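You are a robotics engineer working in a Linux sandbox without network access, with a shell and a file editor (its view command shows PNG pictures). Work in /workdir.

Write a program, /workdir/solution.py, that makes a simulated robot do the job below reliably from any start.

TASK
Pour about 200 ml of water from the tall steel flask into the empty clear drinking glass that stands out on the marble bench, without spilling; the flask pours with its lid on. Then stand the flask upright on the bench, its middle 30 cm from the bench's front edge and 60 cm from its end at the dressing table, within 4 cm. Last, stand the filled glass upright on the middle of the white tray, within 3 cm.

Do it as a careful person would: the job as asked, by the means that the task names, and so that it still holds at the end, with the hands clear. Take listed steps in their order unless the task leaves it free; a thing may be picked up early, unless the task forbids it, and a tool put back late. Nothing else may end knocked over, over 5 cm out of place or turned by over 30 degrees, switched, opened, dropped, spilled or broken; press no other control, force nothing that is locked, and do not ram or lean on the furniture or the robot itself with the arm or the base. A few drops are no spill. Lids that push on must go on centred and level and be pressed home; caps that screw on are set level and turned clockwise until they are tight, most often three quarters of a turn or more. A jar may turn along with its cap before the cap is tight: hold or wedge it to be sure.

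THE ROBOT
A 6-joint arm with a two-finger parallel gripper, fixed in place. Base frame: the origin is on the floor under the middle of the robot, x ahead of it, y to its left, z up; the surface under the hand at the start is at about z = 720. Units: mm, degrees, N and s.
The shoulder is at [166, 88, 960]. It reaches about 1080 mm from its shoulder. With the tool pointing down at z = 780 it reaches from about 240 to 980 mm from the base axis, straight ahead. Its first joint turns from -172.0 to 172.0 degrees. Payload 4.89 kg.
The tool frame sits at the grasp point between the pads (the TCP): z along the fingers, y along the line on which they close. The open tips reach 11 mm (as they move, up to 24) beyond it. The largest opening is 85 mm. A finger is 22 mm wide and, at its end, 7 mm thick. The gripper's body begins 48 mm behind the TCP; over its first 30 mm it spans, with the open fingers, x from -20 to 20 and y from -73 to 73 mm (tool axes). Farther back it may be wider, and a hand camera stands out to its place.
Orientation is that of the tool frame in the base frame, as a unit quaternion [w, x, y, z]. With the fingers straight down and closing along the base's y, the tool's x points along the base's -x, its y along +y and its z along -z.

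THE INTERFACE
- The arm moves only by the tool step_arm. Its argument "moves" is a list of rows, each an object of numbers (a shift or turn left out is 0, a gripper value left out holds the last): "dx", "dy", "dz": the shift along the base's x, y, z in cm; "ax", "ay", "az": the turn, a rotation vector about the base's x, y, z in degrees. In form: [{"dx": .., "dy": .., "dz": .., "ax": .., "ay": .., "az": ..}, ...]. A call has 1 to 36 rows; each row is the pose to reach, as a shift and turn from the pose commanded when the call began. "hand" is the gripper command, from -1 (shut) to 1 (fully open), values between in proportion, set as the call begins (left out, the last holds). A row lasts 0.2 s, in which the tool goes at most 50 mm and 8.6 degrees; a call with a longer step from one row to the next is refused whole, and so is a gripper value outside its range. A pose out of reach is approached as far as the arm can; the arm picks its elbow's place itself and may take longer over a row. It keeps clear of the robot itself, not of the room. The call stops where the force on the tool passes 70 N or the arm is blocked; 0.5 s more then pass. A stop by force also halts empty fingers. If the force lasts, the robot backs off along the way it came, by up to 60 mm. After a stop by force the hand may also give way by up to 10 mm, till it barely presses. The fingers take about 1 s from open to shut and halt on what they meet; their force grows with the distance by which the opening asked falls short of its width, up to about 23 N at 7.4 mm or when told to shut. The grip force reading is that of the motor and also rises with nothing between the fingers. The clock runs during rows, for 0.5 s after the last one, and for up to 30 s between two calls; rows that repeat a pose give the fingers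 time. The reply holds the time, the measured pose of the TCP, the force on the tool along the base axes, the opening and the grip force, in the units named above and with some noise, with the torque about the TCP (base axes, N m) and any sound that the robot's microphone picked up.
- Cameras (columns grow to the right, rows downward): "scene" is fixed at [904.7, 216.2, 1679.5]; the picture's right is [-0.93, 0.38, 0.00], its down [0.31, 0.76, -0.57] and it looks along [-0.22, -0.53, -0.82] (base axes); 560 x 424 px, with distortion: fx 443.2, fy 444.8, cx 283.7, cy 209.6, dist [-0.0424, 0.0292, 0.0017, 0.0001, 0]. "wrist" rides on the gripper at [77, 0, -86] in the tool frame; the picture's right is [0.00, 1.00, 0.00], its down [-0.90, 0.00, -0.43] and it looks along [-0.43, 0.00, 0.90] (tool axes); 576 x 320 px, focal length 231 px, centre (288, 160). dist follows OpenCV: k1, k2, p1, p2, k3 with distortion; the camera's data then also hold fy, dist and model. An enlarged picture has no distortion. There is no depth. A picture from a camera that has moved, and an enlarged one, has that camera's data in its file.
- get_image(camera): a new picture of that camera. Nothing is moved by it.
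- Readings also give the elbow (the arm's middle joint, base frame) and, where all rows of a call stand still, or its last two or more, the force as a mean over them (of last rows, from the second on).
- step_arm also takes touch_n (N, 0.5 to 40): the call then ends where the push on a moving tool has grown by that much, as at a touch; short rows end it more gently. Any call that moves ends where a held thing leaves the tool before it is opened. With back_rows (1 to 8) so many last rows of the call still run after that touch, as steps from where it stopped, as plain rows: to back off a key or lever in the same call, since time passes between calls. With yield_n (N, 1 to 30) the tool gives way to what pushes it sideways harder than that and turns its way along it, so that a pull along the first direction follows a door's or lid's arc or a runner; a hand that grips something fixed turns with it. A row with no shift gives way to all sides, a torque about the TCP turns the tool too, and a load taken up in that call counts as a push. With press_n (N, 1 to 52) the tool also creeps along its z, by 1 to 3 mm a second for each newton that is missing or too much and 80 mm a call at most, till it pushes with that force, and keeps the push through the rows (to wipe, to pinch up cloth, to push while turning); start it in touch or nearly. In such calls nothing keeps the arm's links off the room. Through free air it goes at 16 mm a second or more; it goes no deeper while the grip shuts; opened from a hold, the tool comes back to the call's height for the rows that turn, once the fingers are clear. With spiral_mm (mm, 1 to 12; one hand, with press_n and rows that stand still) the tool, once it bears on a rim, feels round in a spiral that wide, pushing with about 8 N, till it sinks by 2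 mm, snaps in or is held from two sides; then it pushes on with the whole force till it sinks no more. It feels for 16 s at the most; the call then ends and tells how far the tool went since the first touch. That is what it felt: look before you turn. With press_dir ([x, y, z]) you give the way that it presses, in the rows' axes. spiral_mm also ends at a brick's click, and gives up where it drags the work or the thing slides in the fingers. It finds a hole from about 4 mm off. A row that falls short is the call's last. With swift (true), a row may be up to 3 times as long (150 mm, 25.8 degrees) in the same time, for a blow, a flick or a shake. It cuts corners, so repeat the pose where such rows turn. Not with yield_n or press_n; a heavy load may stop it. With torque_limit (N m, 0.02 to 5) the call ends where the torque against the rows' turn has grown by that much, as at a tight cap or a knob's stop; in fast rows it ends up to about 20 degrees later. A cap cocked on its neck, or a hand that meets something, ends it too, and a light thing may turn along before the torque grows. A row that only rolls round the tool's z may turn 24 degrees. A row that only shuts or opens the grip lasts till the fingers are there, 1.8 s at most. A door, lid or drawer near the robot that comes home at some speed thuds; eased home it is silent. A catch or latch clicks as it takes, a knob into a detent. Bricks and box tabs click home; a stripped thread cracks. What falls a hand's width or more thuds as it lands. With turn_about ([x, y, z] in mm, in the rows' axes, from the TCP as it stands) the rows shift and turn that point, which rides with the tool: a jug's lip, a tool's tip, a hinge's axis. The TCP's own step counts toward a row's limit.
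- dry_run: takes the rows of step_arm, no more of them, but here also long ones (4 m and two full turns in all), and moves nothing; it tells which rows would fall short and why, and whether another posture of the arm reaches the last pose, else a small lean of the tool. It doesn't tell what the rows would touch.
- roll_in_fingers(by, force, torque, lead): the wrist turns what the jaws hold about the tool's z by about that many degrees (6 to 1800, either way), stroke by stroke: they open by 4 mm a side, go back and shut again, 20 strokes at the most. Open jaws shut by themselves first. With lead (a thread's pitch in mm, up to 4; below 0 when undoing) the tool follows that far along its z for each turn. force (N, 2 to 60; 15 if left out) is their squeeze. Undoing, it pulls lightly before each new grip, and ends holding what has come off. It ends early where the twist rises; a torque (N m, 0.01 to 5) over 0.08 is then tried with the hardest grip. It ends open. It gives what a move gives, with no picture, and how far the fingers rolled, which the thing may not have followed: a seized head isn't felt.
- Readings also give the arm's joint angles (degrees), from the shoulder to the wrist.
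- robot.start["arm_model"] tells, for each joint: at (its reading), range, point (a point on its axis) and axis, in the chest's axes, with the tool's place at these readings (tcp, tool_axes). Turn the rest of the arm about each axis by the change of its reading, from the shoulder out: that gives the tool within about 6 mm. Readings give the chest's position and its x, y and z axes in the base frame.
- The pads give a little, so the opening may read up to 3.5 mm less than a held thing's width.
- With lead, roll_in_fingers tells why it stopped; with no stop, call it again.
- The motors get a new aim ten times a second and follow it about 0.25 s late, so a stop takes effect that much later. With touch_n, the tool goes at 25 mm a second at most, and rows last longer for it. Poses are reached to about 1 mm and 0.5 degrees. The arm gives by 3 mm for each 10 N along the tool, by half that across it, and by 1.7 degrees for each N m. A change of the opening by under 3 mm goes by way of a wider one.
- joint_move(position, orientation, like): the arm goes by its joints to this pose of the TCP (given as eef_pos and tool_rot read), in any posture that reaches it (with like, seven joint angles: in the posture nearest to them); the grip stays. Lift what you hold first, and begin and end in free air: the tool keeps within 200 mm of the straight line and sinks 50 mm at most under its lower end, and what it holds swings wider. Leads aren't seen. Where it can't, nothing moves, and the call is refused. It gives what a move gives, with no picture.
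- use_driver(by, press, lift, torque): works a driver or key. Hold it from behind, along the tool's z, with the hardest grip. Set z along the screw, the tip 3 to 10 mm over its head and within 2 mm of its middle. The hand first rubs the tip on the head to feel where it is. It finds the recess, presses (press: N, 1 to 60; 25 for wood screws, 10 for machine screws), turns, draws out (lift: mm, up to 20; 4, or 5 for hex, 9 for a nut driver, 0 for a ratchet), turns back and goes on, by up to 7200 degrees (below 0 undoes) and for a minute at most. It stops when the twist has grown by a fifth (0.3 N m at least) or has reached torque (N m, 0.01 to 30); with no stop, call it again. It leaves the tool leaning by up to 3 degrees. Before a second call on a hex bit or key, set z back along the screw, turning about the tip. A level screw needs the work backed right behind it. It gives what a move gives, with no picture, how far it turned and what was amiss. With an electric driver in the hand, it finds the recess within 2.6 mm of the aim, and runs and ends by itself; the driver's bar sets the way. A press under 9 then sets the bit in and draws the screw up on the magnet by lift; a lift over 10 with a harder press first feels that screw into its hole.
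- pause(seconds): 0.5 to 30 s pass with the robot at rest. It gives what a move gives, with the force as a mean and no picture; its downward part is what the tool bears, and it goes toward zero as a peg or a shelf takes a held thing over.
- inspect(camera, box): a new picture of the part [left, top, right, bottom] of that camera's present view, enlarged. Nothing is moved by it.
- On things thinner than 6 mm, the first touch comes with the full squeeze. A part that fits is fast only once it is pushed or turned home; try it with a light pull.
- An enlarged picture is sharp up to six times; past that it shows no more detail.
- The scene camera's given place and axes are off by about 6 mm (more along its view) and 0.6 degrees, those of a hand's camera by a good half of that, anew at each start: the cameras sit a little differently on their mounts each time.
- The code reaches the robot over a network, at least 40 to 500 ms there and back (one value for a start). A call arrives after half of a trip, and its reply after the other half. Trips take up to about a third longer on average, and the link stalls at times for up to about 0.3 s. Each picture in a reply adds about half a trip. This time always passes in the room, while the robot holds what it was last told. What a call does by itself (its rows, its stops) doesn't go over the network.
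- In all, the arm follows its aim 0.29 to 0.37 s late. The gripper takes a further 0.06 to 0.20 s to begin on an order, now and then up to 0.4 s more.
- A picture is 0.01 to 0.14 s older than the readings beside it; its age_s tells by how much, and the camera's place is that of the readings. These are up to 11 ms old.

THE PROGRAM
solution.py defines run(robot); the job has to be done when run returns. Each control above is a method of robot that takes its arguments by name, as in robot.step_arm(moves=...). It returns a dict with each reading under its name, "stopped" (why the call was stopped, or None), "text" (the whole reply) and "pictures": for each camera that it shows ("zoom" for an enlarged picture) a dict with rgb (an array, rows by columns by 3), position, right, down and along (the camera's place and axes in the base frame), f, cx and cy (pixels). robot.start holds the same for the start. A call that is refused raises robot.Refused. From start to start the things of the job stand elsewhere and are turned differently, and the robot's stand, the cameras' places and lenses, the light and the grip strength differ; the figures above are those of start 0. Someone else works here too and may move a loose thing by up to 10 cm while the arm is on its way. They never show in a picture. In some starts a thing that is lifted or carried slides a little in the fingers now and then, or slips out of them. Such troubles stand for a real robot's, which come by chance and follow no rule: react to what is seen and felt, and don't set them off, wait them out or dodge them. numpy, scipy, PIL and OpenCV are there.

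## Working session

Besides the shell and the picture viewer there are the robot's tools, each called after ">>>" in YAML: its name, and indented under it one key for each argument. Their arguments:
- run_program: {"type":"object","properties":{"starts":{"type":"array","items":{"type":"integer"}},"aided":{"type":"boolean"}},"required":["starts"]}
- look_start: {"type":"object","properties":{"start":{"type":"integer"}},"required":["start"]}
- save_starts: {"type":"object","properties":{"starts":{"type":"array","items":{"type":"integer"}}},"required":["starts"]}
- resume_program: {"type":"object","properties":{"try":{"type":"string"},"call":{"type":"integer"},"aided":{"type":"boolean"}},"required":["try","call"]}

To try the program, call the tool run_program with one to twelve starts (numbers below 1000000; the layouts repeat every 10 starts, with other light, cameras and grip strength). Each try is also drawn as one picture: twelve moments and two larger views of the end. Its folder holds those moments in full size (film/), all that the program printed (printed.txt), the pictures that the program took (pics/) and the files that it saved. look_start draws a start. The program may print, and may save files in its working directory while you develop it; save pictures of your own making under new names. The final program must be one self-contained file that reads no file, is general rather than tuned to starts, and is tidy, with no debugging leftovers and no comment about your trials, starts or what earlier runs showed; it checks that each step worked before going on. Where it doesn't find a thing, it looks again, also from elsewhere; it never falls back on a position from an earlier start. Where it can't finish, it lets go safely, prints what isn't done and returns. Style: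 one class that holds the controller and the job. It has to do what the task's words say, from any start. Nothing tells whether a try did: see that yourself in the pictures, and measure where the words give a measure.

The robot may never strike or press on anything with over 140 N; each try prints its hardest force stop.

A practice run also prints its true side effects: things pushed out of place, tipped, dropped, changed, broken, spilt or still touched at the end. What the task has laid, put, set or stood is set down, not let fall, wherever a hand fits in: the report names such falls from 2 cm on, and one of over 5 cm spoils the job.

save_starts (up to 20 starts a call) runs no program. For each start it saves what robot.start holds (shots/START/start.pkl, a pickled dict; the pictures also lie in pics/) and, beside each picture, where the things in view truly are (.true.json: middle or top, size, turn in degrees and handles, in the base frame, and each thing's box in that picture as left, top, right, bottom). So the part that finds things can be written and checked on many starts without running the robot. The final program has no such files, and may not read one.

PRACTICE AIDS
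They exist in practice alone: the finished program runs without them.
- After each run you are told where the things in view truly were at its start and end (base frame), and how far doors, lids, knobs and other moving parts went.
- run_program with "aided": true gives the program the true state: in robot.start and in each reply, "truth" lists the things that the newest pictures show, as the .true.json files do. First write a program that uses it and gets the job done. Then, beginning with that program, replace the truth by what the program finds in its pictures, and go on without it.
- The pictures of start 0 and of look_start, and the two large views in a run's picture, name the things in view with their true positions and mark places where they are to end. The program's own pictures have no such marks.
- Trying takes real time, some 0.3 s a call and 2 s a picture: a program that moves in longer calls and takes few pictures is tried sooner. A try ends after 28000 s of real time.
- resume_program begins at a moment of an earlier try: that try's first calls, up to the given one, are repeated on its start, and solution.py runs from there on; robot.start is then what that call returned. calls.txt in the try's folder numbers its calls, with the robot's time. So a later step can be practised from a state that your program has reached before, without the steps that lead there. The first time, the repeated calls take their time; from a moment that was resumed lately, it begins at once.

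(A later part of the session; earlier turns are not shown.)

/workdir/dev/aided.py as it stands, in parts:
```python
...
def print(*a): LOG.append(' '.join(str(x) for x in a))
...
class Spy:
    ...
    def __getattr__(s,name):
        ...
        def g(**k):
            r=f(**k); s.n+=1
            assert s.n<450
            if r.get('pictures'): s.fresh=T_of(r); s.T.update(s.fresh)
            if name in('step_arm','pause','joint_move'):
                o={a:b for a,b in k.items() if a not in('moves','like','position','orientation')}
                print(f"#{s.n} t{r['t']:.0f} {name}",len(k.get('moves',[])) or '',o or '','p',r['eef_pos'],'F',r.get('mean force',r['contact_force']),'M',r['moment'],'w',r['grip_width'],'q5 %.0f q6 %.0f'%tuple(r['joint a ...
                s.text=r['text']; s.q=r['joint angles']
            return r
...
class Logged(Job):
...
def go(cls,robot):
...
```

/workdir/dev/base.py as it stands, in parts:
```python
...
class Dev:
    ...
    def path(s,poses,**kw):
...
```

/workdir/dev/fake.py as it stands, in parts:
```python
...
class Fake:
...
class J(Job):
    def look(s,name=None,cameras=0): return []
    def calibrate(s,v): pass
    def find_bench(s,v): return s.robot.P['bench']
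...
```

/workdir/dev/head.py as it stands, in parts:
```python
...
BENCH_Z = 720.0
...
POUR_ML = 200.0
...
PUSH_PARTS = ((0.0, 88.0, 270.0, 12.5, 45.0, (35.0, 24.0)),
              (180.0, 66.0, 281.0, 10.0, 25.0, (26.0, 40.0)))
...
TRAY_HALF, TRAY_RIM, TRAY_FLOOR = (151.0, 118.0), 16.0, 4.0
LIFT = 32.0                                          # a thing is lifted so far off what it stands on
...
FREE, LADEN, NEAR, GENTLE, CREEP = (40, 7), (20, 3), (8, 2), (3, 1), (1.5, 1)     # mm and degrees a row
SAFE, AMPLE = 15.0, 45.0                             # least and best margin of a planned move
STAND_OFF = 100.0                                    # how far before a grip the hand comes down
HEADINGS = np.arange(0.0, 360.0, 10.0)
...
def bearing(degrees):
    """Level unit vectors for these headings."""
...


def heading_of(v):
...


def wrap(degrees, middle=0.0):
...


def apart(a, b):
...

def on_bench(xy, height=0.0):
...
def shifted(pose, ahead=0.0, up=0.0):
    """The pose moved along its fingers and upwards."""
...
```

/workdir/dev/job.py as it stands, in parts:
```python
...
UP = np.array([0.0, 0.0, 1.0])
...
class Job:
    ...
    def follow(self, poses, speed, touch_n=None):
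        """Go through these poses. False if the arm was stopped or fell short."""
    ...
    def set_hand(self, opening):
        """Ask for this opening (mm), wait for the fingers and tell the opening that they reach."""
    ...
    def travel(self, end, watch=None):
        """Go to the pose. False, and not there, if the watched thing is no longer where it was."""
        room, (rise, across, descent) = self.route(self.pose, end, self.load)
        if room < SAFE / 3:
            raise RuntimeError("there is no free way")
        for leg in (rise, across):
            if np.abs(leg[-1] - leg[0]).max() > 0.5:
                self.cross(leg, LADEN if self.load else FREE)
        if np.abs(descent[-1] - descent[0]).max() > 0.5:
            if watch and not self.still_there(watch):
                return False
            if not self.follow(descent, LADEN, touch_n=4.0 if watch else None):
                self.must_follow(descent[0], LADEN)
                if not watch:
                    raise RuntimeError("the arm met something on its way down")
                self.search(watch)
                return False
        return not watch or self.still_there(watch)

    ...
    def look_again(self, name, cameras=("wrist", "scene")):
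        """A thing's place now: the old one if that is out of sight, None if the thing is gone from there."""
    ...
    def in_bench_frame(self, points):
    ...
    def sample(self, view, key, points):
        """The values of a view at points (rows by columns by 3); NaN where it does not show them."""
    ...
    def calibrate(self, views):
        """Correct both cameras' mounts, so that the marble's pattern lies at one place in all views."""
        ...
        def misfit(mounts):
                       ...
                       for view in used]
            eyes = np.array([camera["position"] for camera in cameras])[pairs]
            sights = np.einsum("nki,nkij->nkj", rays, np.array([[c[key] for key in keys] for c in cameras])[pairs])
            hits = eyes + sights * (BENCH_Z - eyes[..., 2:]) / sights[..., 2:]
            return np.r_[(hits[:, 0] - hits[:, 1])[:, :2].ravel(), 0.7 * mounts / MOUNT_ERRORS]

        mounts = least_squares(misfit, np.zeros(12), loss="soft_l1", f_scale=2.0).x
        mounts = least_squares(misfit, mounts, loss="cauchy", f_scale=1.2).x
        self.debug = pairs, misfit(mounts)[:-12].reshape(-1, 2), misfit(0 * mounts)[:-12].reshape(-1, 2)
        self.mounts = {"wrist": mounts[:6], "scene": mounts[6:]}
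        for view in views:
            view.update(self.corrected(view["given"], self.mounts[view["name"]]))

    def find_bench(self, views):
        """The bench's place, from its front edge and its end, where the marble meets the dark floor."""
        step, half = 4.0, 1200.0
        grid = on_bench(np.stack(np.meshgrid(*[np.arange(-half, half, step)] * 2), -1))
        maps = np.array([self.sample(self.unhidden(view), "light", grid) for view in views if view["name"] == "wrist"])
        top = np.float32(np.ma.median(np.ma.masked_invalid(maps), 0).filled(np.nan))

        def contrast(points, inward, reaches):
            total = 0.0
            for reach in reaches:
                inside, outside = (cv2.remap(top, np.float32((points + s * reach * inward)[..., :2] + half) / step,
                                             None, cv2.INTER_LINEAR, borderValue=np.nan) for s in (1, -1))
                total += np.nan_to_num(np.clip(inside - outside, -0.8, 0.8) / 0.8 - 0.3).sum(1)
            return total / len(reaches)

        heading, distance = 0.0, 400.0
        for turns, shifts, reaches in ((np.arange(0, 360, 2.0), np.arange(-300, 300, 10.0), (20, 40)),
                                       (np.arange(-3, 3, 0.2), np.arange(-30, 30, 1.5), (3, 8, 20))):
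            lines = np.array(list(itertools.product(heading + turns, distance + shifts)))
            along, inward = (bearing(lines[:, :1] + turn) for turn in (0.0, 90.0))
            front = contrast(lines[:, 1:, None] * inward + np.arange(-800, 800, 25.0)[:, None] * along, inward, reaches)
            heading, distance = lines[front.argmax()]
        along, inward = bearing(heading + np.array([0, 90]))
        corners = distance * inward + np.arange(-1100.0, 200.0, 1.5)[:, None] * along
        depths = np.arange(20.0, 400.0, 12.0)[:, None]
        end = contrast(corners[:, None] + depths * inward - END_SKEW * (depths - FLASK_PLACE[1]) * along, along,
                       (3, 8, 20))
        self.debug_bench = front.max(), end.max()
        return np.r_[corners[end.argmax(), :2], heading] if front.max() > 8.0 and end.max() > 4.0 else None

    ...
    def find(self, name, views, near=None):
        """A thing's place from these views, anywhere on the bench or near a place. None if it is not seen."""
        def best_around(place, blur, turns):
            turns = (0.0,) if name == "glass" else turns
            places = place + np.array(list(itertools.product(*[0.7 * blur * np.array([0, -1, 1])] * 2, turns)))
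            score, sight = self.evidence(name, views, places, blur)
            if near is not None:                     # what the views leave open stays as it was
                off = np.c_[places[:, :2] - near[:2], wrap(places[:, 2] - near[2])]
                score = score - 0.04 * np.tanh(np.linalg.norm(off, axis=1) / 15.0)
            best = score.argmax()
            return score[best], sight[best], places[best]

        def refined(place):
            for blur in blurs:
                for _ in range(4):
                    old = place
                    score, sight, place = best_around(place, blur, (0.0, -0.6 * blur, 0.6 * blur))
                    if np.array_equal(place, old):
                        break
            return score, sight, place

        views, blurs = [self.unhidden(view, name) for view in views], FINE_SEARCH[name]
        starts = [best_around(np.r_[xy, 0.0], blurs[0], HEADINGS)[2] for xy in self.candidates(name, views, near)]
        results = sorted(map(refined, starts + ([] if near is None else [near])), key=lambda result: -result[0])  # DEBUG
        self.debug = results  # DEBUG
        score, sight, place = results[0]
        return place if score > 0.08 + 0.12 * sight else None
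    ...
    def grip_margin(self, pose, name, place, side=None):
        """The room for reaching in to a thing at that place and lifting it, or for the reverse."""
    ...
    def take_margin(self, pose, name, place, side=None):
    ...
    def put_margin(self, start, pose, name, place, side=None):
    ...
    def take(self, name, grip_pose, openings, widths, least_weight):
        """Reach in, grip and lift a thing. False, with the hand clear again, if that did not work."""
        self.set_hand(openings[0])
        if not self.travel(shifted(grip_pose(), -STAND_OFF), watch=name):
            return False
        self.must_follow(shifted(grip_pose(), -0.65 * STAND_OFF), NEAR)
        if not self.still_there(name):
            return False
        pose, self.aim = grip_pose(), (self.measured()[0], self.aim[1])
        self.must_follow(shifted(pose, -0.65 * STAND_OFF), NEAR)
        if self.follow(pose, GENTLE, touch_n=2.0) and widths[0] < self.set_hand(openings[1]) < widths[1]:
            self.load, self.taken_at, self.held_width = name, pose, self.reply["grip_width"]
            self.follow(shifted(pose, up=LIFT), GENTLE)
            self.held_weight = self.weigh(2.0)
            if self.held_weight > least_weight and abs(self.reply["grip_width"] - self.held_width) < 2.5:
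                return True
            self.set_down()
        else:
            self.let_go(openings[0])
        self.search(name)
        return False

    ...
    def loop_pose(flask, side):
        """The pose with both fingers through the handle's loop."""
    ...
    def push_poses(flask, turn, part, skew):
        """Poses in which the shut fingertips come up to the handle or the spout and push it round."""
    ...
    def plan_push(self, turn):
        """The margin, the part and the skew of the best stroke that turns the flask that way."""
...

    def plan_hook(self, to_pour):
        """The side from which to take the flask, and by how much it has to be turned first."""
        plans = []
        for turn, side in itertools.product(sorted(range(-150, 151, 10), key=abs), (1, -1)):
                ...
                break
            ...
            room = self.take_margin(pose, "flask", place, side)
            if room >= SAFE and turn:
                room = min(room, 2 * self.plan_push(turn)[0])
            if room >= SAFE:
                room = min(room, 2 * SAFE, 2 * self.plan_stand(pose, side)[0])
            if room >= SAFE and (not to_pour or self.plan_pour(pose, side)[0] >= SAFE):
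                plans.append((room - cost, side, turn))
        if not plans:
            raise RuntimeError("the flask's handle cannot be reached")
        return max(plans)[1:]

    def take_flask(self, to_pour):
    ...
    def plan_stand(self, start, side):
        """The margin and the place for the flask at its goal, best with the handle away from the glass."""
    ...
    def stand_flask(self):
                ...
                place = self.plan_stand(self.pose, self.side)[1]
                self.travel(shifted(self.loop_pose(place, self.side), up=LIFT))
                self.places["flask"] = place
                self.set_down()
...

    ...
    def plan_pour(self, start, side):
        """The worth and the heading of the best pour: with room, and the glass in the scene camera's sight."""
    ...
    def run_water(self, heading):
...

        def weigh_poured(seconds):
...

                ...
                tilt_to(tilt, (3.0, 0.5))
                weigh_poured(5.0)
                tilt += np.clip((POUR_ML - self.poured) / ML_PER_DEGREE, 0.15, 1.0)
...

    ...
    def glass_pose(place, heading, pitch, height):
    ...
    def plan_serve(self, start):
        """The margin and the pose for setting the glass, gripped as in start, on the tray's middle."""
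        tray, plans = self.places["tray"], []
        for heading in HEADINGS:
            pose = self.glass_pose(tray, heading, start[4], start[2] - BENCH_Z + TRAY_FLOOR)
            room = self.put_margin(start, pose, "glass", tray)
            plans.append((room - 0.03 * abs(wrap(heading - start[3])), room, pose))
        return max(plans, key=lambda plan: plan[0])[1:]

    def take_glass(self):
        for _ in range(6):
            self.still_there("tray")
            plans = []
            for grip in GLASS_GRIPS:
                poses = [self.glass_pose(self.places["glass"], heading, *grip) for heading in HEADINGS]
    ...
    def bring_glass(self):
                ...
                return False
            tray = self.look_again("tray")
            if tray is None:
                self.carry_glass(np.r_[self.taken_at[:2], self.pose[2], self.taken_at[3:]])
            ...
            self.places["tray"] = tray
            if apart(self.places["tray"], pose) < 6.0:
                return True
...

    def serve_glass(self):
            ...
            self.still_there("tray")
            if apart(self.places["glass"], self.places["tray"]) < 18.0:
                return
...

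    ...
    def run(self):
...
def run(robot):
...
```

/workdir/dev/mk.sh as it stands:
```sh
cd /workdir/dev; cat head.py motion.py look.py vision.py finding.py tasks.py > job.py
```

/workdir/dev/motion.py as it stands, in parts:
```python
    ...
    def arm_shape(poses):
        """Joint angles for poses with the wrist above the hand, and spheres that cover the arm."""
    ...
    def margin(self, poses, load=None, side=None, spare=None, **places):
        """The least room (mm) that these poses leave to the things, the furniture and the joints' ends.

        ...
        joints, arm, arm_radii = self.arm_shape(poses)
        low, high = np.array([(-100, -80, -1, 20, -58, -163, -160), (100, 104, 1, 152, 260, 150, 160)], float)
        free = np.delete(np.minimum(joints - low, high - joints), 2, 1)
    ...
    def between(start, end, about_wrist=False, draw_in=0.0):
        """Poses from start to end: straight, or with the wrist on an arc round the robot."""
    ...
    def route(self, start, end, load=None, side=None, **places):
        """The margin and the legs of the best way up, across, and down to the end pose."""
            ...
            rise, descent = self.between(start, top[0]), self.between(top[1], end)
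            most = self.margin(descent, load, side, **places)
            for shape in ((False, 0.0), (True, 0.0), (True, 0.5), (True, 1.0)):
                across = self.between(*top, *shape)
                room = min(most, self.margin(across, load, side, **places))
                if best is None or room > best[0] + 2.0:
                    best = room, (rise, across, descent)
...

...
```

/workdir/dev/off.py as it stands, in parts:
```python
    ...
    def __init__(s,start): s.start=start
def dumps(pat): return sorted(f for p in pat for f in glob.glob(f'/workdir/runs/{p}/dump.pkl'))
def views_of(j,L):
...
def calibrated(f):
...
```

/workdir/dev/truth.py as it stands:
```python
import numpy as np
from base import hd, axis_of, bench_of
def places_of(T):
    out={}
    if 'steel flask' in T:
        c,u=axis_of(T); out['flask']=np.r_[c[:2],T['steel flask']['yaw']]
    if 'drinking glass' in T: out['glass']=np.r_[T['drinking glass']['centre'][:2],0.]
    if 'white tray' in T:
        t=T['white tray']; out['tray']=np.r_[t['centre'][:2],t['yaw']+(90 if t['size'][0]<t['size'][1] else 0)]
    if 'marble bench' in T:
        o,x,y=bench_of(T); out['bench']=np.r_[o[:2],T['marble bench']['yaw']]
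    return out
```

View /workdir/runs/020_start44/film.png

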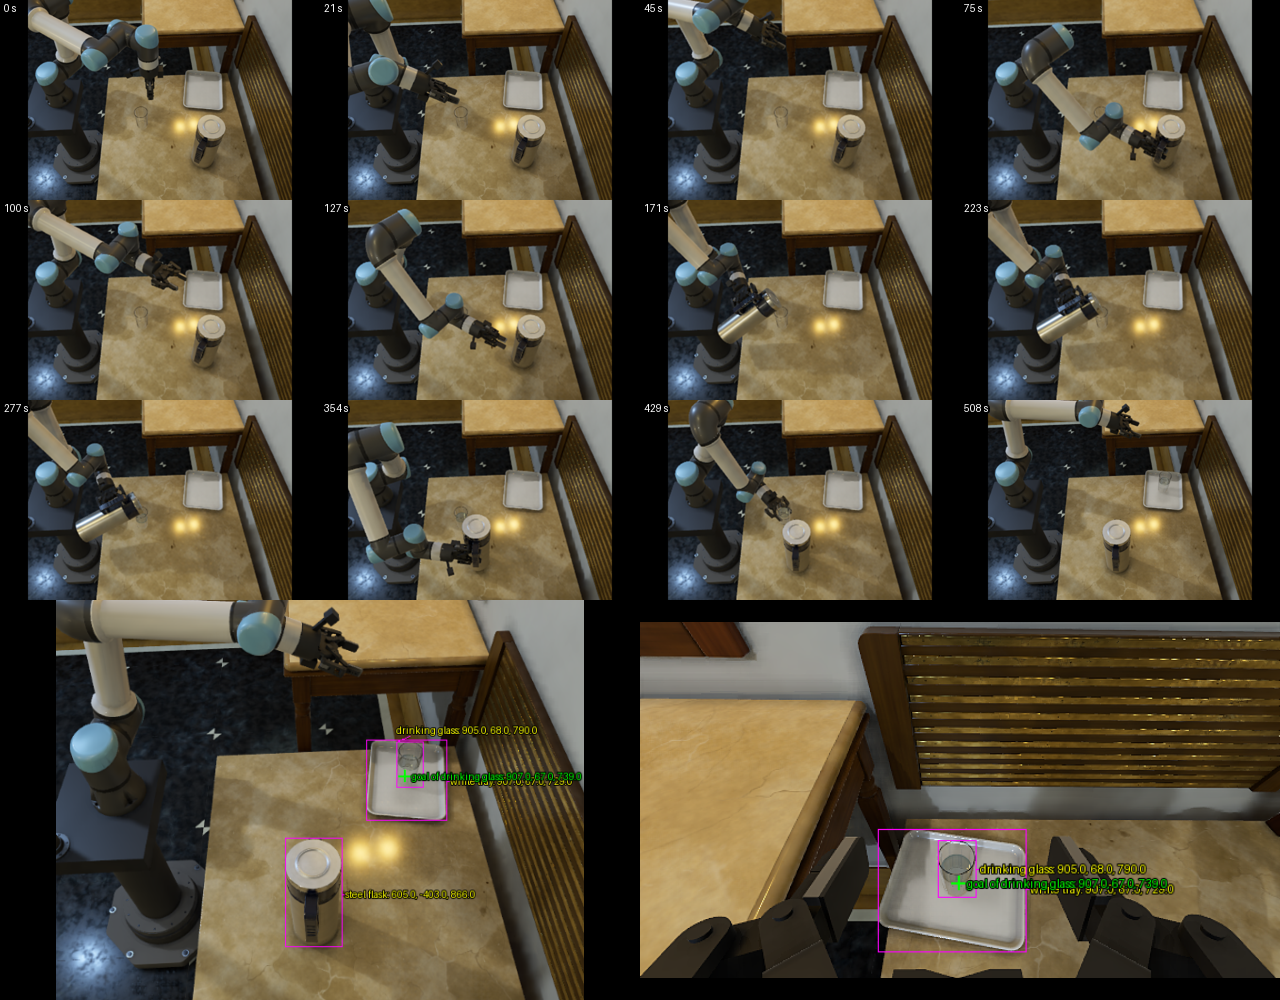

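```bash
cd /workdir && for s in 40 41 42 43 44 45 46 47 48 49; do echo "== $s"; grep -E "STOP|SHORT|False|find .* None near|joint_move" runs/020_start$s/log.txt | grep -v "^#[0-9] " | cut -c1-230; done; grep -B3 -A12 -m1 "STOP" runs/020_start44/log.txt | cut -c1-200
```

```text
== 40
#118 t340 step_arm 27 {'touch_n': np.float64(9.516)} p [514.8, -456.4, 933.8] F [1.8, -0.4, -3.5] M [0.05, 0.18, -0.1] w 75.7 q5 -48 q6 93 STOP stopped in row 25: the force on the tool changed by as much as was ask 
#166 t432 step_arm 27 {'touch_n': np.float64(2.352)} p [1029.9, -336.9, 804.1] F [0.8, 0.0, -3.5] M [0.0, -0.04, 0.0] w 65.1 q5 -108 q6 -1 STOP stopped in row 21: the force on the tool changed by as much as was ask 
== 41
#114 t344 step_arm 27 {'touch_n': np.float64(9.462)} p [479.1, -564.4, 935.3] F [0.9, 0.2, -4.3] M [0.09, 0.11, -0.09] w 75.5 q5 -40 q6 93 STOP stopped in row 25: the force on the tool changed by as much as was ask 
#159 t433 step_arm 27 {'touch_n': np.float64(2.4119999999999995)} p [878.1, -298.2, 788.5] F [0.2, -0.9, -2.9] M [-0.03, 0.0, -0.01] w 63.7 q5 -91 q6 -1 STOP stopped in row 22: the force on the tool changed by as much as was ask 
== 42
#114 t375 step_arm 27 {'touch_n': np.float64(9.414)} p [401.4, -397.2, 932.6] F [-3.2, -1.9, -3.3] M [0.16, 0.32, -0.05] w 75.0 q5 -134 q6 90 STOP stopped in row 26: the force on the tool changed by as much as was ask 
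#190 t538 step_arm 27 {'touch_n': np.float64(2.4599999999999995)} p [838.8, -261.6, 788.8] F [0.7, -0.8, -3.7] M [-0.03, -0.03, -0.01] w 64.7 q5 -106 q6 4 STOP stopped in row 21: the force on the tool changed by as much as was ask
== 43
#94 t332 step_arm 27 {'touch_n': np.float64(9.569999999999999)} p [516.9, -527.5, 932.9] F [0.4, -1.6, -2.9] M [0.03, 0.17, -0.11] w 74.9 q5 -45 q6 92 STOP stopped in row 26: the force on the tool changed by as much as was ask 
#142 t436 step_arm 27 {'touch_n': np.float64(2.316)} p [998.6, -430.1, 804.3] F [0.6, 0.6, -2.8] M [0.05, -0.06, -0.02] w 65.7 q5 -100 q6 -1 STOP stopped in row 22: the force on the tool changed by as much as was ask 
== 44
#31 t75 step_arm 22 {'touch_n': 2.0} p [800.3, -446.1, 932.7] F [-0.4, 0.2, 0.4] M [0.03, -0.02, 0.04] w 55.2 q5 -83 q6 90 STOP stopped in row 22: the force on the tool changed by as much as was ask 
<< take False
#114 t362 step_arm 27 {'touch_n': np.float64(9.516)} p [606.5, -467.1, 933.6] F [0.7, -1.0, -3.9] M [0.11, 0.05, 0.03] w 74.7 q5 -31 q6 90 STOP stopped in row 25: the force on the tool changed by as much as was ask 
#166 t476 step_arm 27 {'touch_n': np.float64(2.502)} p [907.5, 67.1, 793.6] F [-0.1, 0.3, -3.6] M [0.02, -0.06, 0.02] w 63.9 q5 -97 q6 2 STOP stopped in row 18: the force on the tool changed by as much as was ask 
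== 45
#113 t343 step_arm 27 {'touch_n': np.float64(9.414)} p [573.8, -250.9, 932.2] F [0.5, -0.4, -1.4] M [0.08, 0.05, 0.06] w 75.2 q5 -109 q6 -90 STOP stopped in row 27: the force on the tool changed by as much as was ask 
#161 t442 step_arm 27 {'touch_n': np.float64(2.502)} p [820.8, 79.5, 804.8] F [0.0, -0.1, -2.6] M [0.01, 0.02, 0.02] w 65.2 q5 -127 q6 1 STOP stopped in row 21: the force on the tool changed by as much as was ask 
== 46
#132 t408 step_arm 27 {'touch_n': np.float64(9.521999999999998)} p [514.9, -460.3, 932.5] F [-2.5, -1.4, -2.9] M [0.05, 0.09, 0.09] w 75.4 q5 -47 q6 89 STOP stopped in row 26: the force on the tool changed by as much as was ask 
#177 t510 step_arm 27 {'touch_n': np.float64(2.292)} p [933.0, -271.6, 788.4] F [0.4, 0.0, -3.1] M [-0.01, -0.02, 0.03] w 63.9 q5 -121 q6 8 STOP stopped in row 22: the force on the tool changed by as much as was ask 
== 47
#95 t288 step_arm 27 {'touch_n': np.float64(9.606)} p [484.1, -233.3, 934.8] F [-3.6, 2.9, -1.8] M [-0.09, 0.46, -0.01] w 76.1 q5 60 q6 -92 STOP stopped in row 24: the force on the tool changed by as much as was ask 
#146 t387 step_arm 27 {'touch_n': np.float64(2.292)} p [907.8, 170.0, 788.8] F [-0.1, 0.4, -2.7] M [0.07, -0.03, 0.0] w 63.9 q5 -119 q6 8 STOP stopped in row 21: the force on the tool changed by as much as was ask 
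== 48
#31 t63 step_arm 22 {'touch_n': 2.0} p [452.1, -689.9, 931.7] F [-0.5, 1.4, -0.2] M [0.02, 0.03, 0.01] w 55.3 q5 -33 q6 90 STOP stopped in row 22: the force on the tool changed by as much as was ask 
<< take False
#114 t320 step_arm 27 {'touch_n': np.float64(9.6)} p [463.7, -543.9, 931.9] F [2.5, -1.8, -3.0] M [-0.38, 0.27, -0.09] w 75.3 q5 -66 q6 90 STOP stopped in row 27: the force on the tool changed by as much as was ask 
#157 t404 step_arm 27 {'touch_n': np.float64(2.5079999999999996)} p [947.7, -236.6, 788.8] F [-0.1, -0.5, -3.4] M [-0.01, -0.06, -0.02] w 65.1 q5 -73 q6 -5 STOP stopped in row 21: the force on the tool changed by as much as was as
== 49
#83 t255 step_arm 27 {'touch_n': np.float64(9.51)} p [748.7, 149.4, 931.9] F [1.3, 1.5, -5.1] M [0.55, 0.43, -0.01] w 75.2 q5 -47 q6 -91 STOP stopped in row 27: the force on the tool changed by as much as was ask 
#132 t348 step_arm 27 {'touch_n': np.float64(2.382)} p [700.6, 557.1, 787.7] F [-0.2, -0.3, -3.8] M [0.02, 0.0, -0.03] w 64.1 q5 -79 q6 -3 STOP stopped in row 21: the force on the tool changed by as much as was ask 
      find flask [ 837.4 -376.   235.4] near [ 837.4 -377.4  235.1] score 0.88/1.80 cpu 0.5 
<< still_there True
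#30 t69 step_arm 1  p [745.6, -408.4, 932.8] F [-0.1, 0.3, -0.1] M [0.01, -0.01, 0.01] w 55.2 q5 -82 q6 90  
#31 t75 step_arm 22 {'touch_n': 2.0} p [800.3, -446.1, 932.7] F [-0.4, 0.2, 0.4] M [0.03, -0.02, 0.04] w 55.2 q5 -83 q6 90 STOP stopped in row 22: the force on the tool changed by as much as was ask 
#32 t77 step_arm 7 {'hand': 0.2941176470588236} p [800.3, -446.1, 932.8] F [-0.04, 0.12, -0.12] M [0.02, -0.03, 0.0] w 55.2 q5 -83 q6 90  
#33 t78 step_arm 1  p [800.3, -446.1, 932.8] F [0.17, -0.15, -0.16] M [0.01, 0.0, 0.0] w 55.2 q5 -83 q6 90  
#34 t80 pause  {'seconds': 1.0} p [800.3, -446.1, 932.8] F [-0.11, 0.0, -0.24] M [0.01, -0.01, 0.02] w 55.2 q5 -83 q6 90  
#35 t88 step_arm 34 {'touch_n': 1.5} p [717.4, -388.9, 932.3] F [-0.5, 0.8, -0.1] M [0.01, -0.03, -0.02] w 55.2 q5 -81 q6 90  
>> search ('flask',)
#36 t90 step_arm 6  p [717.4, -388.1, 1151.3] F [0.3, -0.1, -0.2] M [-0.03, 0.01, 0.05] w 55.2 q5 -81 q6 90  
#37 t94 step_arm 13  p [698.7, -260.6, 1190.1] F [-0.2, -0.3, 0.0] M [0.04, 0.0, -0.03] w 55.2 q5 -100 q6 0  
#38 t97 step_arm 9  p [699.3, -260.0, 1190.1] F [1.0, -0.1, -0.2] M [0.03, 0.02, 0.03] w 55.2 q5 -99 q6 4  
#41 t100 step_arm 4  p [699.6, -260.4, 1191.1] F [0.2, -0.6, -0.3] M [0.02, 0.02, -0.01] w 55.2 q5 -100 q6 -0  
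#42 t102 step_arm 6  p [657.8, -376.0, 1191.1] F [-0.3, -0.2, -0.7] M [-0.01, -0.04, 0.04] w 55.2 q5 -28 q6 -0  
#43 t105 step_arm 9  p [657.7, -375.5, 1190.7] F [0.6, 0.5, 0.6] M [-0.03, 0.02, -0.01] w 55.2 q5 -39 q6 -35  
      find flask [ 837.  -377.1  235.4] near [ 837.4 -376.   235.4] score 1.56/3.80 cpu 1.4 
```

```bash
cd /workdir/dev && cat > level.py <<'E'
# water level in the glass, from the closest wrist picture before the glass is taken (dev check)
from off import *
import re
for f in dumps(sys.argv[1:]):
    D,j,V=calibrated(f)
    Ls=[L for L in D['looks'][6:] if L['name']=='glass' and L['pose'][2]<850]
    if not Ls: continue
    L=Ls[1]; v=views_of(j,L)[0]; o=on_bench(L['near']); a=heading_of(v['position']-o)
    H=np.arange(60,110,.5); r=33-(132-H)*.045
    P=o+r[:,None,None]*bearing(a+np.linspace(-50,50,21))+H[:,None,None]*UP
    near=-np.nanmean(np.clip(j.sample(v,'light',P+1.5*UP)-j.sample(v,'light',P-1.5*UP),-.3,.3),1)
    print(f.split('/')[3],'level',H[near.argmax()],'weighed',re.findall(r'Done: (\d+)',open(f.replace('dump.pkl','printed.txt')).read()))
E
python level.py '020*'; cat > err.py <<'E'
import numpy as np,sys
# flask x y yaw, bench x y yaw, glass x y, tray x y
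def hd(a): a=np.radians(a); return np.array([np.cos(a),np.sin(a)])
for l in sys.stdin:
    n,fx,fy,fa,bx,by,ba,gx,gy,tx,ty=map(float,l.split()); x,y=hd(ba),hd(ba+90); goal=np.array([bx,by])-5*x-90*y
    m=np.array([fx,fy]); print(int(n),'flask box middle %.0f, axis %.0f mm; glass %.0f mm'%(np.linalg.norm(m-goal),np.linalg.norm(m-15.3*hd(fa)-goal),np.hypot(gx-tx,gy-ty)))
E
python err.py <<'E'
40 538 -401 -119 605 -456 -135 1029 -336 1027 -338
41 500 -511 -117 569 -562 -135 879 -299 879 -301
42 465 -384 -175 534 -456 -135 838 -261 838 -262
43 537 -467 -113 605 -527 -135 997 -430 998 -433
44 605 -403 -96 700 -395 -90 905 68 907 67
45 516 -281 34 600 -295 -90 821 80 821 78
46 538 -398 -115 605 -456 -135 933 -271 933 -270
47 545 -245 174 650 -245 -90 908 169 910 171
48 504 -492 -134 569 -562 -135 945 -236 945 -237
49 768 88 114 845 145 -45 700 556 700 557
E
```

```text
020_start40 level 83.5 weighed ['192']
020_start41 level 79.5 weighed ['186']
020_start42 level 87.5 weighed ['212']
020_start43 level 88.5 weighed ['205']
020_start44 level 81.5 weighed ['194']
020_start45 level 89.0 weighed ['217']
020_start46 level 81.0 weighed ['201']
020_start47 level 86.5 weighed ['210']
020_start48 level 84.5 weighed ['208']
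020_start49 level 85.0 weighed ['206']
40 flask box middle 14, axis 1 mm; glass 3 mm
41 flask box middle 18, axis 3 mm; glass 2 mm
42 flask box middle 10, axis 9 mm; glass 1 mm
43 flask box middle 11, axis 7 mm; glass 3 mm
44 flask box middle 14, axis 4 mm; glass 2 mm
45 flask box middle 11, axis 7 mm; glass 2 mm
46 flask box middle 11, axis 5 mm; glass 1 mm
47 flask box middle 16, axis 7 mm; glass 3 mm
48 flask box middle 6, axis 15 mm; glass 1 mm
49 flask box middle 10, axis 11 mm; glass 1 mm
```

```bash
cd /workdir && for s in 41 45 42 47; do echo "== $s"; awk '/plan_pour/{f=1} /plan_stand/{if(f)exit} f' runs/020_start$s/log.txt | grep -E "pause" | sed -E "s/.*seconds': ([0-9.]+)\}.* F \[[^,]+, [^,]+, ([^]]+)\].* w ([0-9.]+) q5 .* q6 (.*)/\1s:\2(q\4)/" | tr -d ' ' | tr '\n' ' '; echo; done; python - <<'E'
import re,glob,numpy as np
# noise of weighing at rest: 3 s against the following longer pause
for f in sorted(glob.glob('/workdir/runs/020_start*/calls.txt'))[:1]: print(open(f).read()[2500:4200])
E
```

```text
== 41
3.0s:-17.85(q34) 20.0s:-17.76(q34) 3.0s:-17.8(q23) 5.0s:-17.75(q23) 3.0s:-17.55(q23) 5.0s:-17.73(q23) 3.0s:-17.86(q21) 5.0s:-17.82(q21) 3.0s:-17.79(q21) 5.0s:-17.72(q21) 3.0s:-17.79(q18) 5.0s:-17.76(q18) 3.0s:-17.76(q18) 5.0s:-17.59(q18) 3.0s:-17.44(q17) 5.0s:-17.1(q17) 3.0s:-16.89(q15) 5.0s:-16.6(q15) 3.0s:-16.19(q14) 5.0s:-16.0(q14) 3.0s:-16.08(q14) 5.0s:-15.86(q14) 3.0s:-16.0(q32) 20.0s:-15.93(q32) 
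== 45
3.0s:-17.85(q-32) 20.0s:-17.76(q-32) 3.0s:-17.75(q-22) 5.0s:-17.76(q-22) 3.0s:-17.66(q-20) 5.0s:-17.91(q-20) 3.0s:-17.8(q-20) 5.0s:-17.8(q-20) 3.0s:-17.67(q-19) 5.0s:-17.79(q-19) 3.0s:-17.65(q-18) 5.0s:-17.49(q-18) 3.0s:-17.06(q-17) 5.0s:-16.72(q-17) 3.0s:-16.53(q-16) 5.0s:-16.21(q-16) 3.0s:-16.19(q-15) 5.0s:-16.03(q-15) 3.0s:-16.03(q-15) 5.0s:-15.98(q-15) 3.0s:-15.73(q-14) 5.0s:-15.76(q-14) 3.0s:-15.77(q-31) 20.0s:-15.63(q-31) 
== 42
3.0s:-17.64(q31) 20.0s:-17.73(q31) 3.0s:-17.56(q21) 5.0s:-17.81(q21) 3.0s:-17.74(q21) 5.0s:-17.64(q21) 3.0s:-17.76(q20) 5.0s:-17.72(q20) 3.0s:-17.56(q19) 5.0s:-17.72(q19) 3.0s:-17.3(q18) 5.0s:-16.93(q18) 3.0s:-16.49(q16) 5.0s:-16.33(q16) 3.0s:-16.3(q16) 5.0s:-16.24(q16) 3.0s:-15.79(q15) 5.0s:-15.87(q15) 3.0s:-15.87(q15) 5.0s:-16.0(q15) 3.0s:-15.7(q15) 5.0s:-15.69(q15) 3.0s:-15.57(q31) 20.0s:-15.65(q31) 
== 47
3.0s:-17.79(q-32) 20.0s:-17.74(q-32) 3.0s:-17.77(q-22) 5.0s:-17.8(q-22) 3.0s:-17.71(q-20) 5.0s:-17.64(q-20) 3.0s:-17.67(q-20) 5.0s:-17.73(q-20) 3.0s:-17.73(q-19) 5.0s:-17.68(q-19) 3.0s:-17.67(q-18) 5.0s:-17.78(q-18) 3.0s:-17.56(q-17) 5.0s:-17.55(q-17) 3.0s:-17.14(q-15) 5.0s:-16.75(q-15) 3.0s:-16.49(q-14) 5.0s:-16.36(q-14) 3.0s:-16.16(q-14) 5.0s:-15.99(q-14) 3.0s:-15.96(q-14) 5.0s:-15.91(q-14) 3.0s:-15.7(q-13) 5.0s:-15.71(q-13) 3.0s:-15.7(q-31) 20.0s:-15.68(q-31) 
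age
132 364.5 s inspect
133 379.4 s step_arm
134 379.4 s get_image
135 379.6 s inspect
136 381.4 s step_arm
137 381.5 s get_image
138 381.6 s inspect
139 382.7 s step_arm
140 387.8 s step_arm
141 390.5 s step_arm
142 393.3 s step_arm
143 395.9 s pause
144 397.3 s step_arm
145 398.6 s step_arm
146 400.4 s step_arm
147 401.7 s step_arm
148 403.0 s step_arm
149 404.2 s step_arm
150 406.3 s step_arm
151 407.8 s step_arm
152 409.2 s step_arm
153 411.3 s step_arm
154 412.8 s step_arm
155 414.2 s step_arm
156 416.3 s step_arm
157 417.8 s step_arm
158 419.3 s step_arm
159 421.3 s step_arm
160 422.8 s step_arm
161 424.3 s step_arm
162 425.7 s step_arm
163 425.8 s get_image
164 425.9 s inspect
165 427.6 s pause
166 432.5 s step_arm
167 434.0 s pause
168 434.9 s step_arm
169 436.5 s pause
170 438.9 s step_arm
171 439.8 s step_arm
172 441.4 s pause
173 448.9 s step_arm
174 451.3 s step_arm
175 452.6 s step_arm
176 455.1 s step_arm
177 455.2 s get_image
178 455.3 s inspect
179 455.4 s get_image
180 455.5 s inspect
181 455.8 s get_image
182 455.9 s inspect
183 456.2 s get_image
184 456.3 s inspect
```

```bash
cd /workdir/dev && (timeout 500 python fake.py rand 1 60 > /tmp/r1 2>&1 & timeout 500 python fake.py rand 2 60 > /tmp/r2 2>&1; wait; cat /tmp/r1 /tmp/r2 | grep -c Done; cat /tmp/r1 /tmp/r2 | grep -v Done | cut -c1-150)
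```

```text
117
10 tray [70. 18.] Stopped, because there is no room to carry the glass to the tray. Not done: standing the glass on the tray, checking the flask's pla
16 flask [ 60. -71.] Stopped, because the flask's handle cannot be reached. Not done: pouring the water, standing the flask at its place, standing the
10 tray [69.  7.] Stopped, because there is no room to carry the glass to the tray. Not done: standing the glass on the tray, checking the flask's pla
```

```bash
cd /workdir/dev && cat > fake2.py <<'E'
import fake,sys,io,contextlib,collections
from fake import *
fake.V=False
rg=np.random.default_rng(int(sys.argv[1])); n=0
while n<int(sys.argv[2]):
    i=int(rg.integers(10)); r=Fake(i); b=r.P['bench']; A=bearing(b[2]+np.array([0,90]))[:,:2]
    loc=dict(glass=(rg.uniform(200,420),rg.uniform(170,280)),tray=(rg.uniform(110,270),rg.uniform(420,650)),flask=(rg.uniform(480,730),rg.uniform(320,670)))
    for k,p in loc.items(): r.P[k]=np.r_[b[:2]+np.array(p)@A,0 if k=='glass' else rg.uniform(-180,180)]
    if np.hypot(*r.P['tray'][:2])>1090 or np.hypot(*r.P['flask'][:2])>1000 or apart(r.P['glass'],r.P['tray'])<230 or apart(r.P['glass'],r.P['flask'])<200: continue
    n+=1; P={k:v.copy() for k,v in r.P.items()}; j=J(r); r.job=j; o=io.StringIO()
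    with contextlib.redirect_stdout(o): j.run()
    print(i,{k:np.round(v).astype(int).tolist() for k,v in loc.items()},'handle %.0f'%((P['flask'][2]-b[2])%360),'r %.0f'%np.hypot(*P['flask'][:2]),r.calls,o.getvalue().strip()[:70],flush=True)
E
(timeout 550 python fake2.py 1 100 > /tmp/r1 2>&1 & timeout 550 python fake2.py 2 100 > /tmp/r2 2>&1; wait; cat /tmp/r1 /tmp/r2 | grep -c Done; cat /tmp/r1 /tmp/r2 | grep -v Done | cut -c1-190)
```

```text
198
8 {'glass': [307, 176], 'tray': [244, 591], 'flask': [723, 323]} handle 57 r 741 8 Stopped, because the flask's handle cannot be reached. Not done: pouri
2 {'glass': [412, 190], 'tray': [149, 582], 'flask': [726, 363]} handle 263 r 677 18 Stopped, because the flask's handle cannot be reached. Not done: pouri
```

```bash
cd /workdir/dev && python - <<'E'
t=open('tasks.py').read()
def rep(a,b):
    global t
    assert t.count(a)==1,a
    t=t.replace(a,b)
rep('''        if self.follow(pose, GENTLE, touch_n=2.0) and widths[0] < self.set_hand(openings[1]) < widths[1]:
''','''        self.follow(pose, GENTLE, touch_n=2.0)
        if apart(self.pose, pose) < 3.0 and widths[0] < self.set_hand(openings[1]) < widths[1]:
''')
rep('def plan_hook(self, to_pour):','def plan_hook(self, to_pour, least=SAFE):')
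rep('''            if room >= SAFE and turn:
                room = min(room, 2 * self.plan_push(turn)[0])
            if room >= SAFE:
                room = min(room, 2 * SAFE, 2 * self.plan_stand(pose, side)[0])
            if room >= SAFE and (not to_pour or self.plan_pour(pose, side)[0] >= SAFE):
                plans.append((room - cost, side, turn))
        if not plans:
            raise RuntimeError("the flask's handle cannot be reached")
        return max(plans)[1:]
''','''            if room >= least and turn:
                room = min(room, 2 * self.plan_push(turn)[0])
            if room >= least:
                room = min(room, 2 * SAFE, 2 * self.plan_stand(pose, side)[0])
            if room >= least and (not to_pour or self.plan_pour(pose, side)[0] >= least):
                plans.append((room - cost, side, turn))
        if not plans and least <= TIGHT:
            raise RuntimeError("the flask's handle cannot be reached")
        return max(plans)[1:] if plans else self.plan_hook(to_pour, TIGHT)
''')
rep('''                self.travel(shifted(self.loop_pose(place, self.side), up=LIFT))
''','''                if not self.travel(shifted(self.loop_pose(place, self.side), up=LIFT), watch="glass"):
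                    continue
''')
rep('''weigh_poured(5.0)''','''weigh_poured(5.0 if self.poured < POUR_ML / 2 else 10.0)''')
rep('''        """The margin and the pose for setting the glass, gripped as in start, on the tray's middle."""
        tray, plans = self.places["tray"], []
        for heading in HEADINGS:
            pose = self.glass_pose(tray, heading, start[4], start[2] - BENCH_Z + TRAY_FLOOR)
            room = self.put_margin(start, pose, "glass", tray)
            plans.append((room - 0.03 * abs(wrap(heading - start[3])), room, pose))
        return max(plans, key=lambda plan: plan[0])[1:]
''','''        """The margin and the pose for setting the glass, gripped as in start, on the tray's middle."""
        tray, plans = self.places["tray"], []
        for give in (0.0, 18.0):                     # a tray at the end of the arm's reach is served a little short
            place = tray - give * bearing(heading_of(tray))
            for heading in HEADINGS:
                pose = self.glass_pose(place, heading, start[4], start[2] - BENCH_Z + TRAY_FLOOR)
                room = self.put_margin(start, pose, "glass", place)
                plans.append((room - 0.03 * abs(wrap(heading - start[3])) - give, room, pose))
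            best = max(plans, key=lambda plan: plan[0])
            if best[1] >= TIGHT:
                break
        return best[1:]
''')
rep('''            tray = self.look_again("tray")
            if tray is None:''','''            old, tray = self.places["tray"], self.look_again("tray")
            if tray is None:''')
rep('''if apart(self.places["tray"], pose) < 6.0:''','''if apart(tray, old) < 6.0:''')
rep('''self.places["tray"]) < 18.0''','''self.places["tray"]) < 24.0''')
t=t.replace('SAFE / 3','TIGHT')
t=t.replace(' - 0.03 * abs(wrap(heading - start[3])) - give, room',' - 0.03 * abs(wrap(heading - start[3])), room')
open('tasks.py','w').write(t)
m=open('motion.py').read().replace('SAFE / 3','TIGHT'); open('motion.py','w').write(m)
h=open('head.py').read()
h=h.replace('SAFE, AMPLE = 15.0, 45.0                             # least and best margin of a planned move','TIGHT, SAFE, AMPLE = 5.0, 15.0, 45.0                 # least, usual and best margin of a planned move')
open('head.py','w').write(h)
v=open('vision.py').read()
v=v.replace('misfit(0 * mounts)[:-12].reshape(-1, 2)\n','misfit(0 * mounts)[:-12].reshape(-1, 2)  # DEBUG\n').replace('front.max(), end.max()\n','front.max(), end.max()  # DEBUG\n')
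open('vision.py','w').write(v)
f=open('finding.py').read()
a=f.index('        results = sorted(')
f=f[:a]+'''        fits = [refined(place) for place in starts + ([] if near is None else [near])]
        self.debug = sorted(fits, key=lambda fit: -fit[0])  # DEBUG
        score, sight, place = max(fits, key=lambda fit: fit[0])
        return place if score > 0.08 + 0.12 * sight else None
'''
open('finding.py','w').write(f)
s=open('fake.py').read()
s=s.replace("    def calibrate(s,v): pass","    def look_again(s,name,cameras=0): return s.places[name]\n    def calibrate(s,v): pass"); open('fake.py','w').write(s)
E
echo 'cd /workdir/dev; cat head.py motion.py look.py vision.py finding.py tasks.py > job.py; grep -v "# DEBUG" job.py > final.py; awk "length>120{print FILENAME\": \"FNR}" final.py' > mk.sh; sh mk.sh
(timeout 550 python fake2.py 1 100 > /tmp/r1 2>&1 & timeout 550 python fake2.py 2 100 > /tmp/r2 2>&1; wait; cat /tmp/r1 /tmp/r2 | grep -c Done; cat /tmp/r1 /tmp/r2 | grep -v Done | cut -c1-190)
```

```text
198
8 {'glass': [307, 176], 'tray': [244, 591], 'flask': [723, 323]} handle 57 r 741 8 Stopped, because the flask's handle cannot be reached. Not done: pouri
2 {'glass': [412, 190], 'tray': [149, 582], 'flask': [726, 363]} handle 263 r 677 18 Stopped, because the flask's handle cannot be reached. Not done: pouri
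```

```bash
cd /workdir/dev && cat > /tmp/w.py <<'E'
import sys; sys.path.insert(0,'/workdir/dev')
import fake
from fake import *
for i,loc,h in ((8,{'glass': [307, 176], 'tray': [244, 591], 'flask': [723, 323]},57),(2,{'glass': [412, 190], 'tray': [149, 582], 'flask': [726, 363]},263)):
    r=Fake(i); b=r.P['bench']; A=bearing(b[2]+np.array([0,90]))[:,:2]
    for k,p in loc.items(): r.P[k]=np.r_[b[:2]+np.array(p)@A,0 if k=='glass' else h+b[2]]
    j=J(r); r.job=j; j.run(); print(j.places,j.pose)
    fake.V=False
    for side in (1,-1):
      for turn in range(-150,151,15):
        place=j.places['flask']+(0,0,turn); pose=j.loop_pose(place,side); tm=j.take_margin(pose,'flask',place,side)
        if tm>0: print(side,turn,'take %.0f push %.0f stand %.0f pour %.0f'%(tm,j.plan_push(turn)[0] if turn else 0,j.plan_stand(pose,side)[0],j.plan_pour(pose,side)[0]))
    fake.V=True
E
python /tmp/w.py
```

```text
Stopped, because the flask's handle cannot be reached. Not done: pouring the water, standing the flask at its place, standing the glass on the tray, checking the flask's place.
{'flask': array([ 438., -598.,  -78.]), 'glass': array([ 628., -200.,    0.]), 'tray': array([ 966., -449.,  -78.])} [ 529. -183. 1230.  -19.   35.    0.]
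1 -120 take 30 push -1 stand 43 pour 62
1 -105 take 45 push -1 stand 45 pour 61
1 -90 take 45 push -1 stand 45 pour 61
1 -75 take 45 push -1 stand 45 pour 61
1 -60 take 29 push -1 stand 45 pour 60
1 -45 take 16 push -1 stand 45 pour 58
1 -30 take 15 push -1 stand 44 pour 58
1 -15 take 15 push -1 stand 22 pour 59
-1 -150 take 4 push -1 stand 45 pour 85
-1 60 take 0 push -45 stand 18 pour 75
-1 75 take 34 push -45 stand 45 pour 90
-1 90 take 45 push -45 stand 45 pour 90
-1 105 take 45 push -45 stand 45 pour 90
-1 120 take 45 push -45 stand 45 pour 90
-1 135 take 45 push -45 stand 45 pour 90
-1 150 take 25 push -45 stand 45 pour 90
    plan_hook 0.6s [1, 40]
    plan_push 0.0s [16.0, (0.0, 88.0, 270.0, 12.5, 45.0, (35.0, 24.0)), 40.0]
Stopped, because the flask's handle cannot be reached. Not done: pouring the water, standing the flask at its place, standing the glass on the tray, checking the flask's place.
{'flask': array([ 429., -522.,  173.]), 'glass': array([ 529., -178.,    0.]), 'tray': array([ 992., -269.,  128.])} [ 255. -416. 1150.  -57.    0.   90.]
```

```bash
cd /workdir/dev && python - <<'E'
m=open('motion.py').read()
a='''            most = self.margin(descent, load, side, **places)
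            for shape in ((False, 0.0), (True, 0.0), (True, 0.5), (True, 1.0)):
                across = self.between(*top, *shape)
                room = min(most, self.margin(across, load, side, **places))
'''
b='''            most, first = (self.margin(poses, load, side, **places) for poses in (descent, top[0]))
            for shape in ((False, 0.0), (True, 0.0), (True, 0.5), (True, 1.0)):
                across = self.between(*top, *shape)
                room = self.margin(across, load, side, **places)
                if room > max(first - 1.0, -SAFE):   # a tight beginning does not bar the way out of it
                    room = max(room, SAFE)
                room = min(room, most)
'''
assert a in m; open('motion.py','w').write(m.replace(a,b))
E
sh mk.sh; python /tmp/w.py | grep -v take; python - <<'E'
import sys; sys.path.insert(0,'/workdir/dev')
import fake
from fake import *
i,loc,h=8,{'glass': [307, 176], 'tray': [244, 591], 'flask': [723, 323]},57
r=Fake(i); b=r.P['bench']; A=bearing(b[2]+np.array([0,90]))[:,:2]
for k,p in loc.items(): r.P[k]=np.r_[b[:2]+np.array(p)@A,0 if k=='glass' else h+b[2]]
j=J(r); r.job=j; j.run()
for part in PUSH_PARTS:
  for skew in (10,20,30,40,55):
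    p=j.push_poses(j.places['flask'],-40,part,skew); s=shifted(p[0],-100)
    print(part[0],skew,j.margin(p,spare='flask'),j.route(j.pose,s)[0],j.margin(s),j.arm_shape(s)[0], j.in_bench_frame(s[:3]))
E
```

```text
Stopped, because the flask's handle cannot be reached. Not done: pouring the water, standing the flask at its place, standing the glass on the tray, checking the flask's place.
{'flask': array([ 438., -598.,  -78.]), 'glass': array([ 628., -200.,    0.]), 'tray': array([ 966., -449.,  -78.])} [ 529. -183. 1230.  -19.   35.    0.]
    plan_hook 1.0s [1, 40]
    plan_push 0.1s [16.0, (0.0, 88.0, 270.0, 12.5, 45.0, (35.0, 24.0)), 40.0]
Stopped, because the flask's handle cannot be reached. Not done: pouring the water, standing the flask at its place, standing the glass on the tray, checking the flask's place.
{'flask': array([ 429., -522.,  173.]), 'glass': array([ 529., -178.,    0.]), 'tray': array([ 992., -269.,  128.])} [ 255. -416. 1150.  -57.    0.   90.]
Stopped, because the flask's handle cannot be reached. Not done: pouring the water, standing the flask at its place, standing the glass on the tray, checking the flask's place.
0.0 10 -45.0 -49.05291110784334 -45.0 [[-48.  83.  -0.   0.  -7. 140. -90.]] [670. 488. 270.]
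0.0 20 -45.0 -51.49712073889706 -45.0 [[-51.  83.  -0.   0.  -7. 133. -90.]] [686. 503. 270.]
0.0 30 -45.0 -45.0 -45.0 [[-53.  83.  -0.   0.  -7. 125. -90.]] [704. 514. 270.]
0.0 40 -45.0 -45.0 -45.0 [[-56.  83.  -0.   0.  -7. 118. -90.]] [724. 522. 270.]
0.0 55 -45.0 -45.0 -45.0 [[-61.  84.  -0.   0.  -6. 108. -90.]] [756. 528. 270.]
180.0 10 17.24578271133123 -0.9017936326452372 -0.9017936326452372 [[-105.   30.   -0.   95.   35.   17.  -90.]] [786. 178. 281.]
180.0 20 21.088078170202948 -5.896921328447647 -5.896921328447647 [[-107.   23.   -0.  107.   40.    9.  -90.]] [770. 163. 281.]
180.0 30 32.64443946115456 -7.786046433451375 -7.786046433451375 [[-108.   16.   -0.  117.   43.   -0.  -90.]] [752. 152. 281.]
180.0 40 39.0329677211313 -4.734103217583396 -4.734103217583396 [[-107.    9.   -0.  127.   45.  -11.  -90.]] [732. 144. 281.]
180.0 55 45.0 15.864988957141534 15.864988957141534 [[-100.   -0.   -0.  137.   46.  -33.  -90.]] [700. 138. 281.]
```

```bash
cd /workdir/dev && sed -i 's/\[(-100, -80, -1, 20, -58, -163, -160), (100, 104/[(-125, -80, -1, 20, -58, -163, -160), (125, 104/' motion.py && sh mk.sh && python - <<'E'
import sys; sys.path.insert(0,'/workdir/dev')
import fake
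from fake import *
for i,loc,h in ((8,{'glass': [307, 176], 'tray': [244, 591], 'flask': [723, 323]},57),(2,{'glass': [412, 190], 'tray': [149, 582], 'flask': [726, 363]},263)):
    r=Fake(i); b=r.P['bench']; A=bearing(b[2]+np.array([0,90]))[:,:2]
    for k,p in loc.items(): r.P[k]=np.r_[b[:2]+np.array(p)@A,0 if k=='glass' else h+b[2]]
    j=J(r); r.job=j; j.run()
print(j.margin(j.pose),j.arm_shape(j.pose)[0])
for turn in (-10,0,10,20):
    place=j.places['flask']+(0,0,turn); pose=j.loop_pose(place,1); print(turn,j.grip_margin(pose,'flask',place,1),j.route(j.pose,shifted(pose,-100),flask=place)[0])
p=j.push_poses(r.P['flask'],45,PUSH_PARTS[0],40); print([round(j.margin(shifted(p[-1],-d),spare='flask')) for d in (0,20,40,60,80)], j.arm_shape(shifted(p[-1],-80))[0])
E
```

```text
    plan_hook 1.9s [1, -30]
    plan_push 0.1s [38.0, (180.0, 66.0, 281.0, 10.0, 25.0, (26.0, 40.0)), 40.0]
    plan_hook 0.5s [1, 0]
    plan_pour 0.2s [58.0, 50.0]
    plan_stand 0.2s [39.0, [505.0, -489.0, 300.0]]
    plan_serve 0.1s [24.0, [966.0, -449.0, 788.0, 320.0, 15.0, 0.0]]
Done: 192 ml poured, the flask at its place, the glass on the tray.
    plan_hook 2.4s [-1, -10]
    plan_push 0.1s [19.0, (0.0, 88.0, 270.0, 12.5, 45.0, (35.0, 24.0)), 30.0]
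    plan_hook 0.6s [-1, 0]
    plan_pour 0.4s [90.0, 120.0]
    plan_stand 0.2s [45.0, [479.0, -393.0, 140.0]]
    plan_serve 0.1s [45.0, [992.0, -269.0, 788.0, 320.0, 15.0, 0.0]]
Done: 192 ml poured, the flask at its place, the glass on the tray.
45.0 [[-40.  36.  -0.  44. -42. -55.   0.]]
-10 -20.517849494335223 -65.27699070835888
0 -51.885215404545534 -60.781296080645575
10 -74.16623176449792 -63.28267934161522
20 -25.900704191650675 -25.900704191650505
[45, 45, 41, 32, 24] [[-111.  -13.   -0.  149.   47.  -36.   90.]]
```

```bash
cd /workdir/dev && cat >> aided.py <<'E'

class Moved(Logged):
    """Wrong beliefs stand for things that were moved."""
    blind=None
    def nudge(s,name,blind=False):
        if name+str(blind) in s.done: return
        s.done.add(name+str(blind)); d=bearing(s.rg.uniform(0,360))[:2]*s.rg.uniform(30,100)
        s.places[name]=s.places[name]+np.r_[d,0 if name=='glass' else s.rg.uniform(-15,15)]; s.blind=name if blind else None
        print('!! NUDGE',name,d,blind)
    def survey(s):
        Logged.survey(s); s.rg=np.random.default_rng(int(abs(s.places['flask'][0])*1e4)); s.done=set(); s.late=s.rg.random()<.5
        s.nudge('flask',s.late)
        if not s.late: s.nudge('glass')
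    def still_there(s,name):
        if s.blind==name: s.blind=None; return True
        return Logged.still_there(s,name)
    def take_glass(s):
        if s.late: s.nudge('glass',True)
        return Logged.take_glass(s)
    def bring_glass(s):
        s.nudge('tray'); return Logged.bring_glass(s)
E
cat > /workdir/solution.py <<'E'
import sys; sys.path.insert(0,'/workdir/dev')
import aided
def run(robot): aided.go(aided.Moved,robot)
E
(timeout 500 python fake2.py 3 100 > /tmp/r1 2>&1 & timeout 500 python fake2.py 4 100 > /tmp/r2 2>&1; wait; cat /tmp/r1 /tmp/r2 | grep -c Done; cat /tmp/r1 /tmp/r2 | grep -v Done | cut -c1-190)
```

```text
200
```

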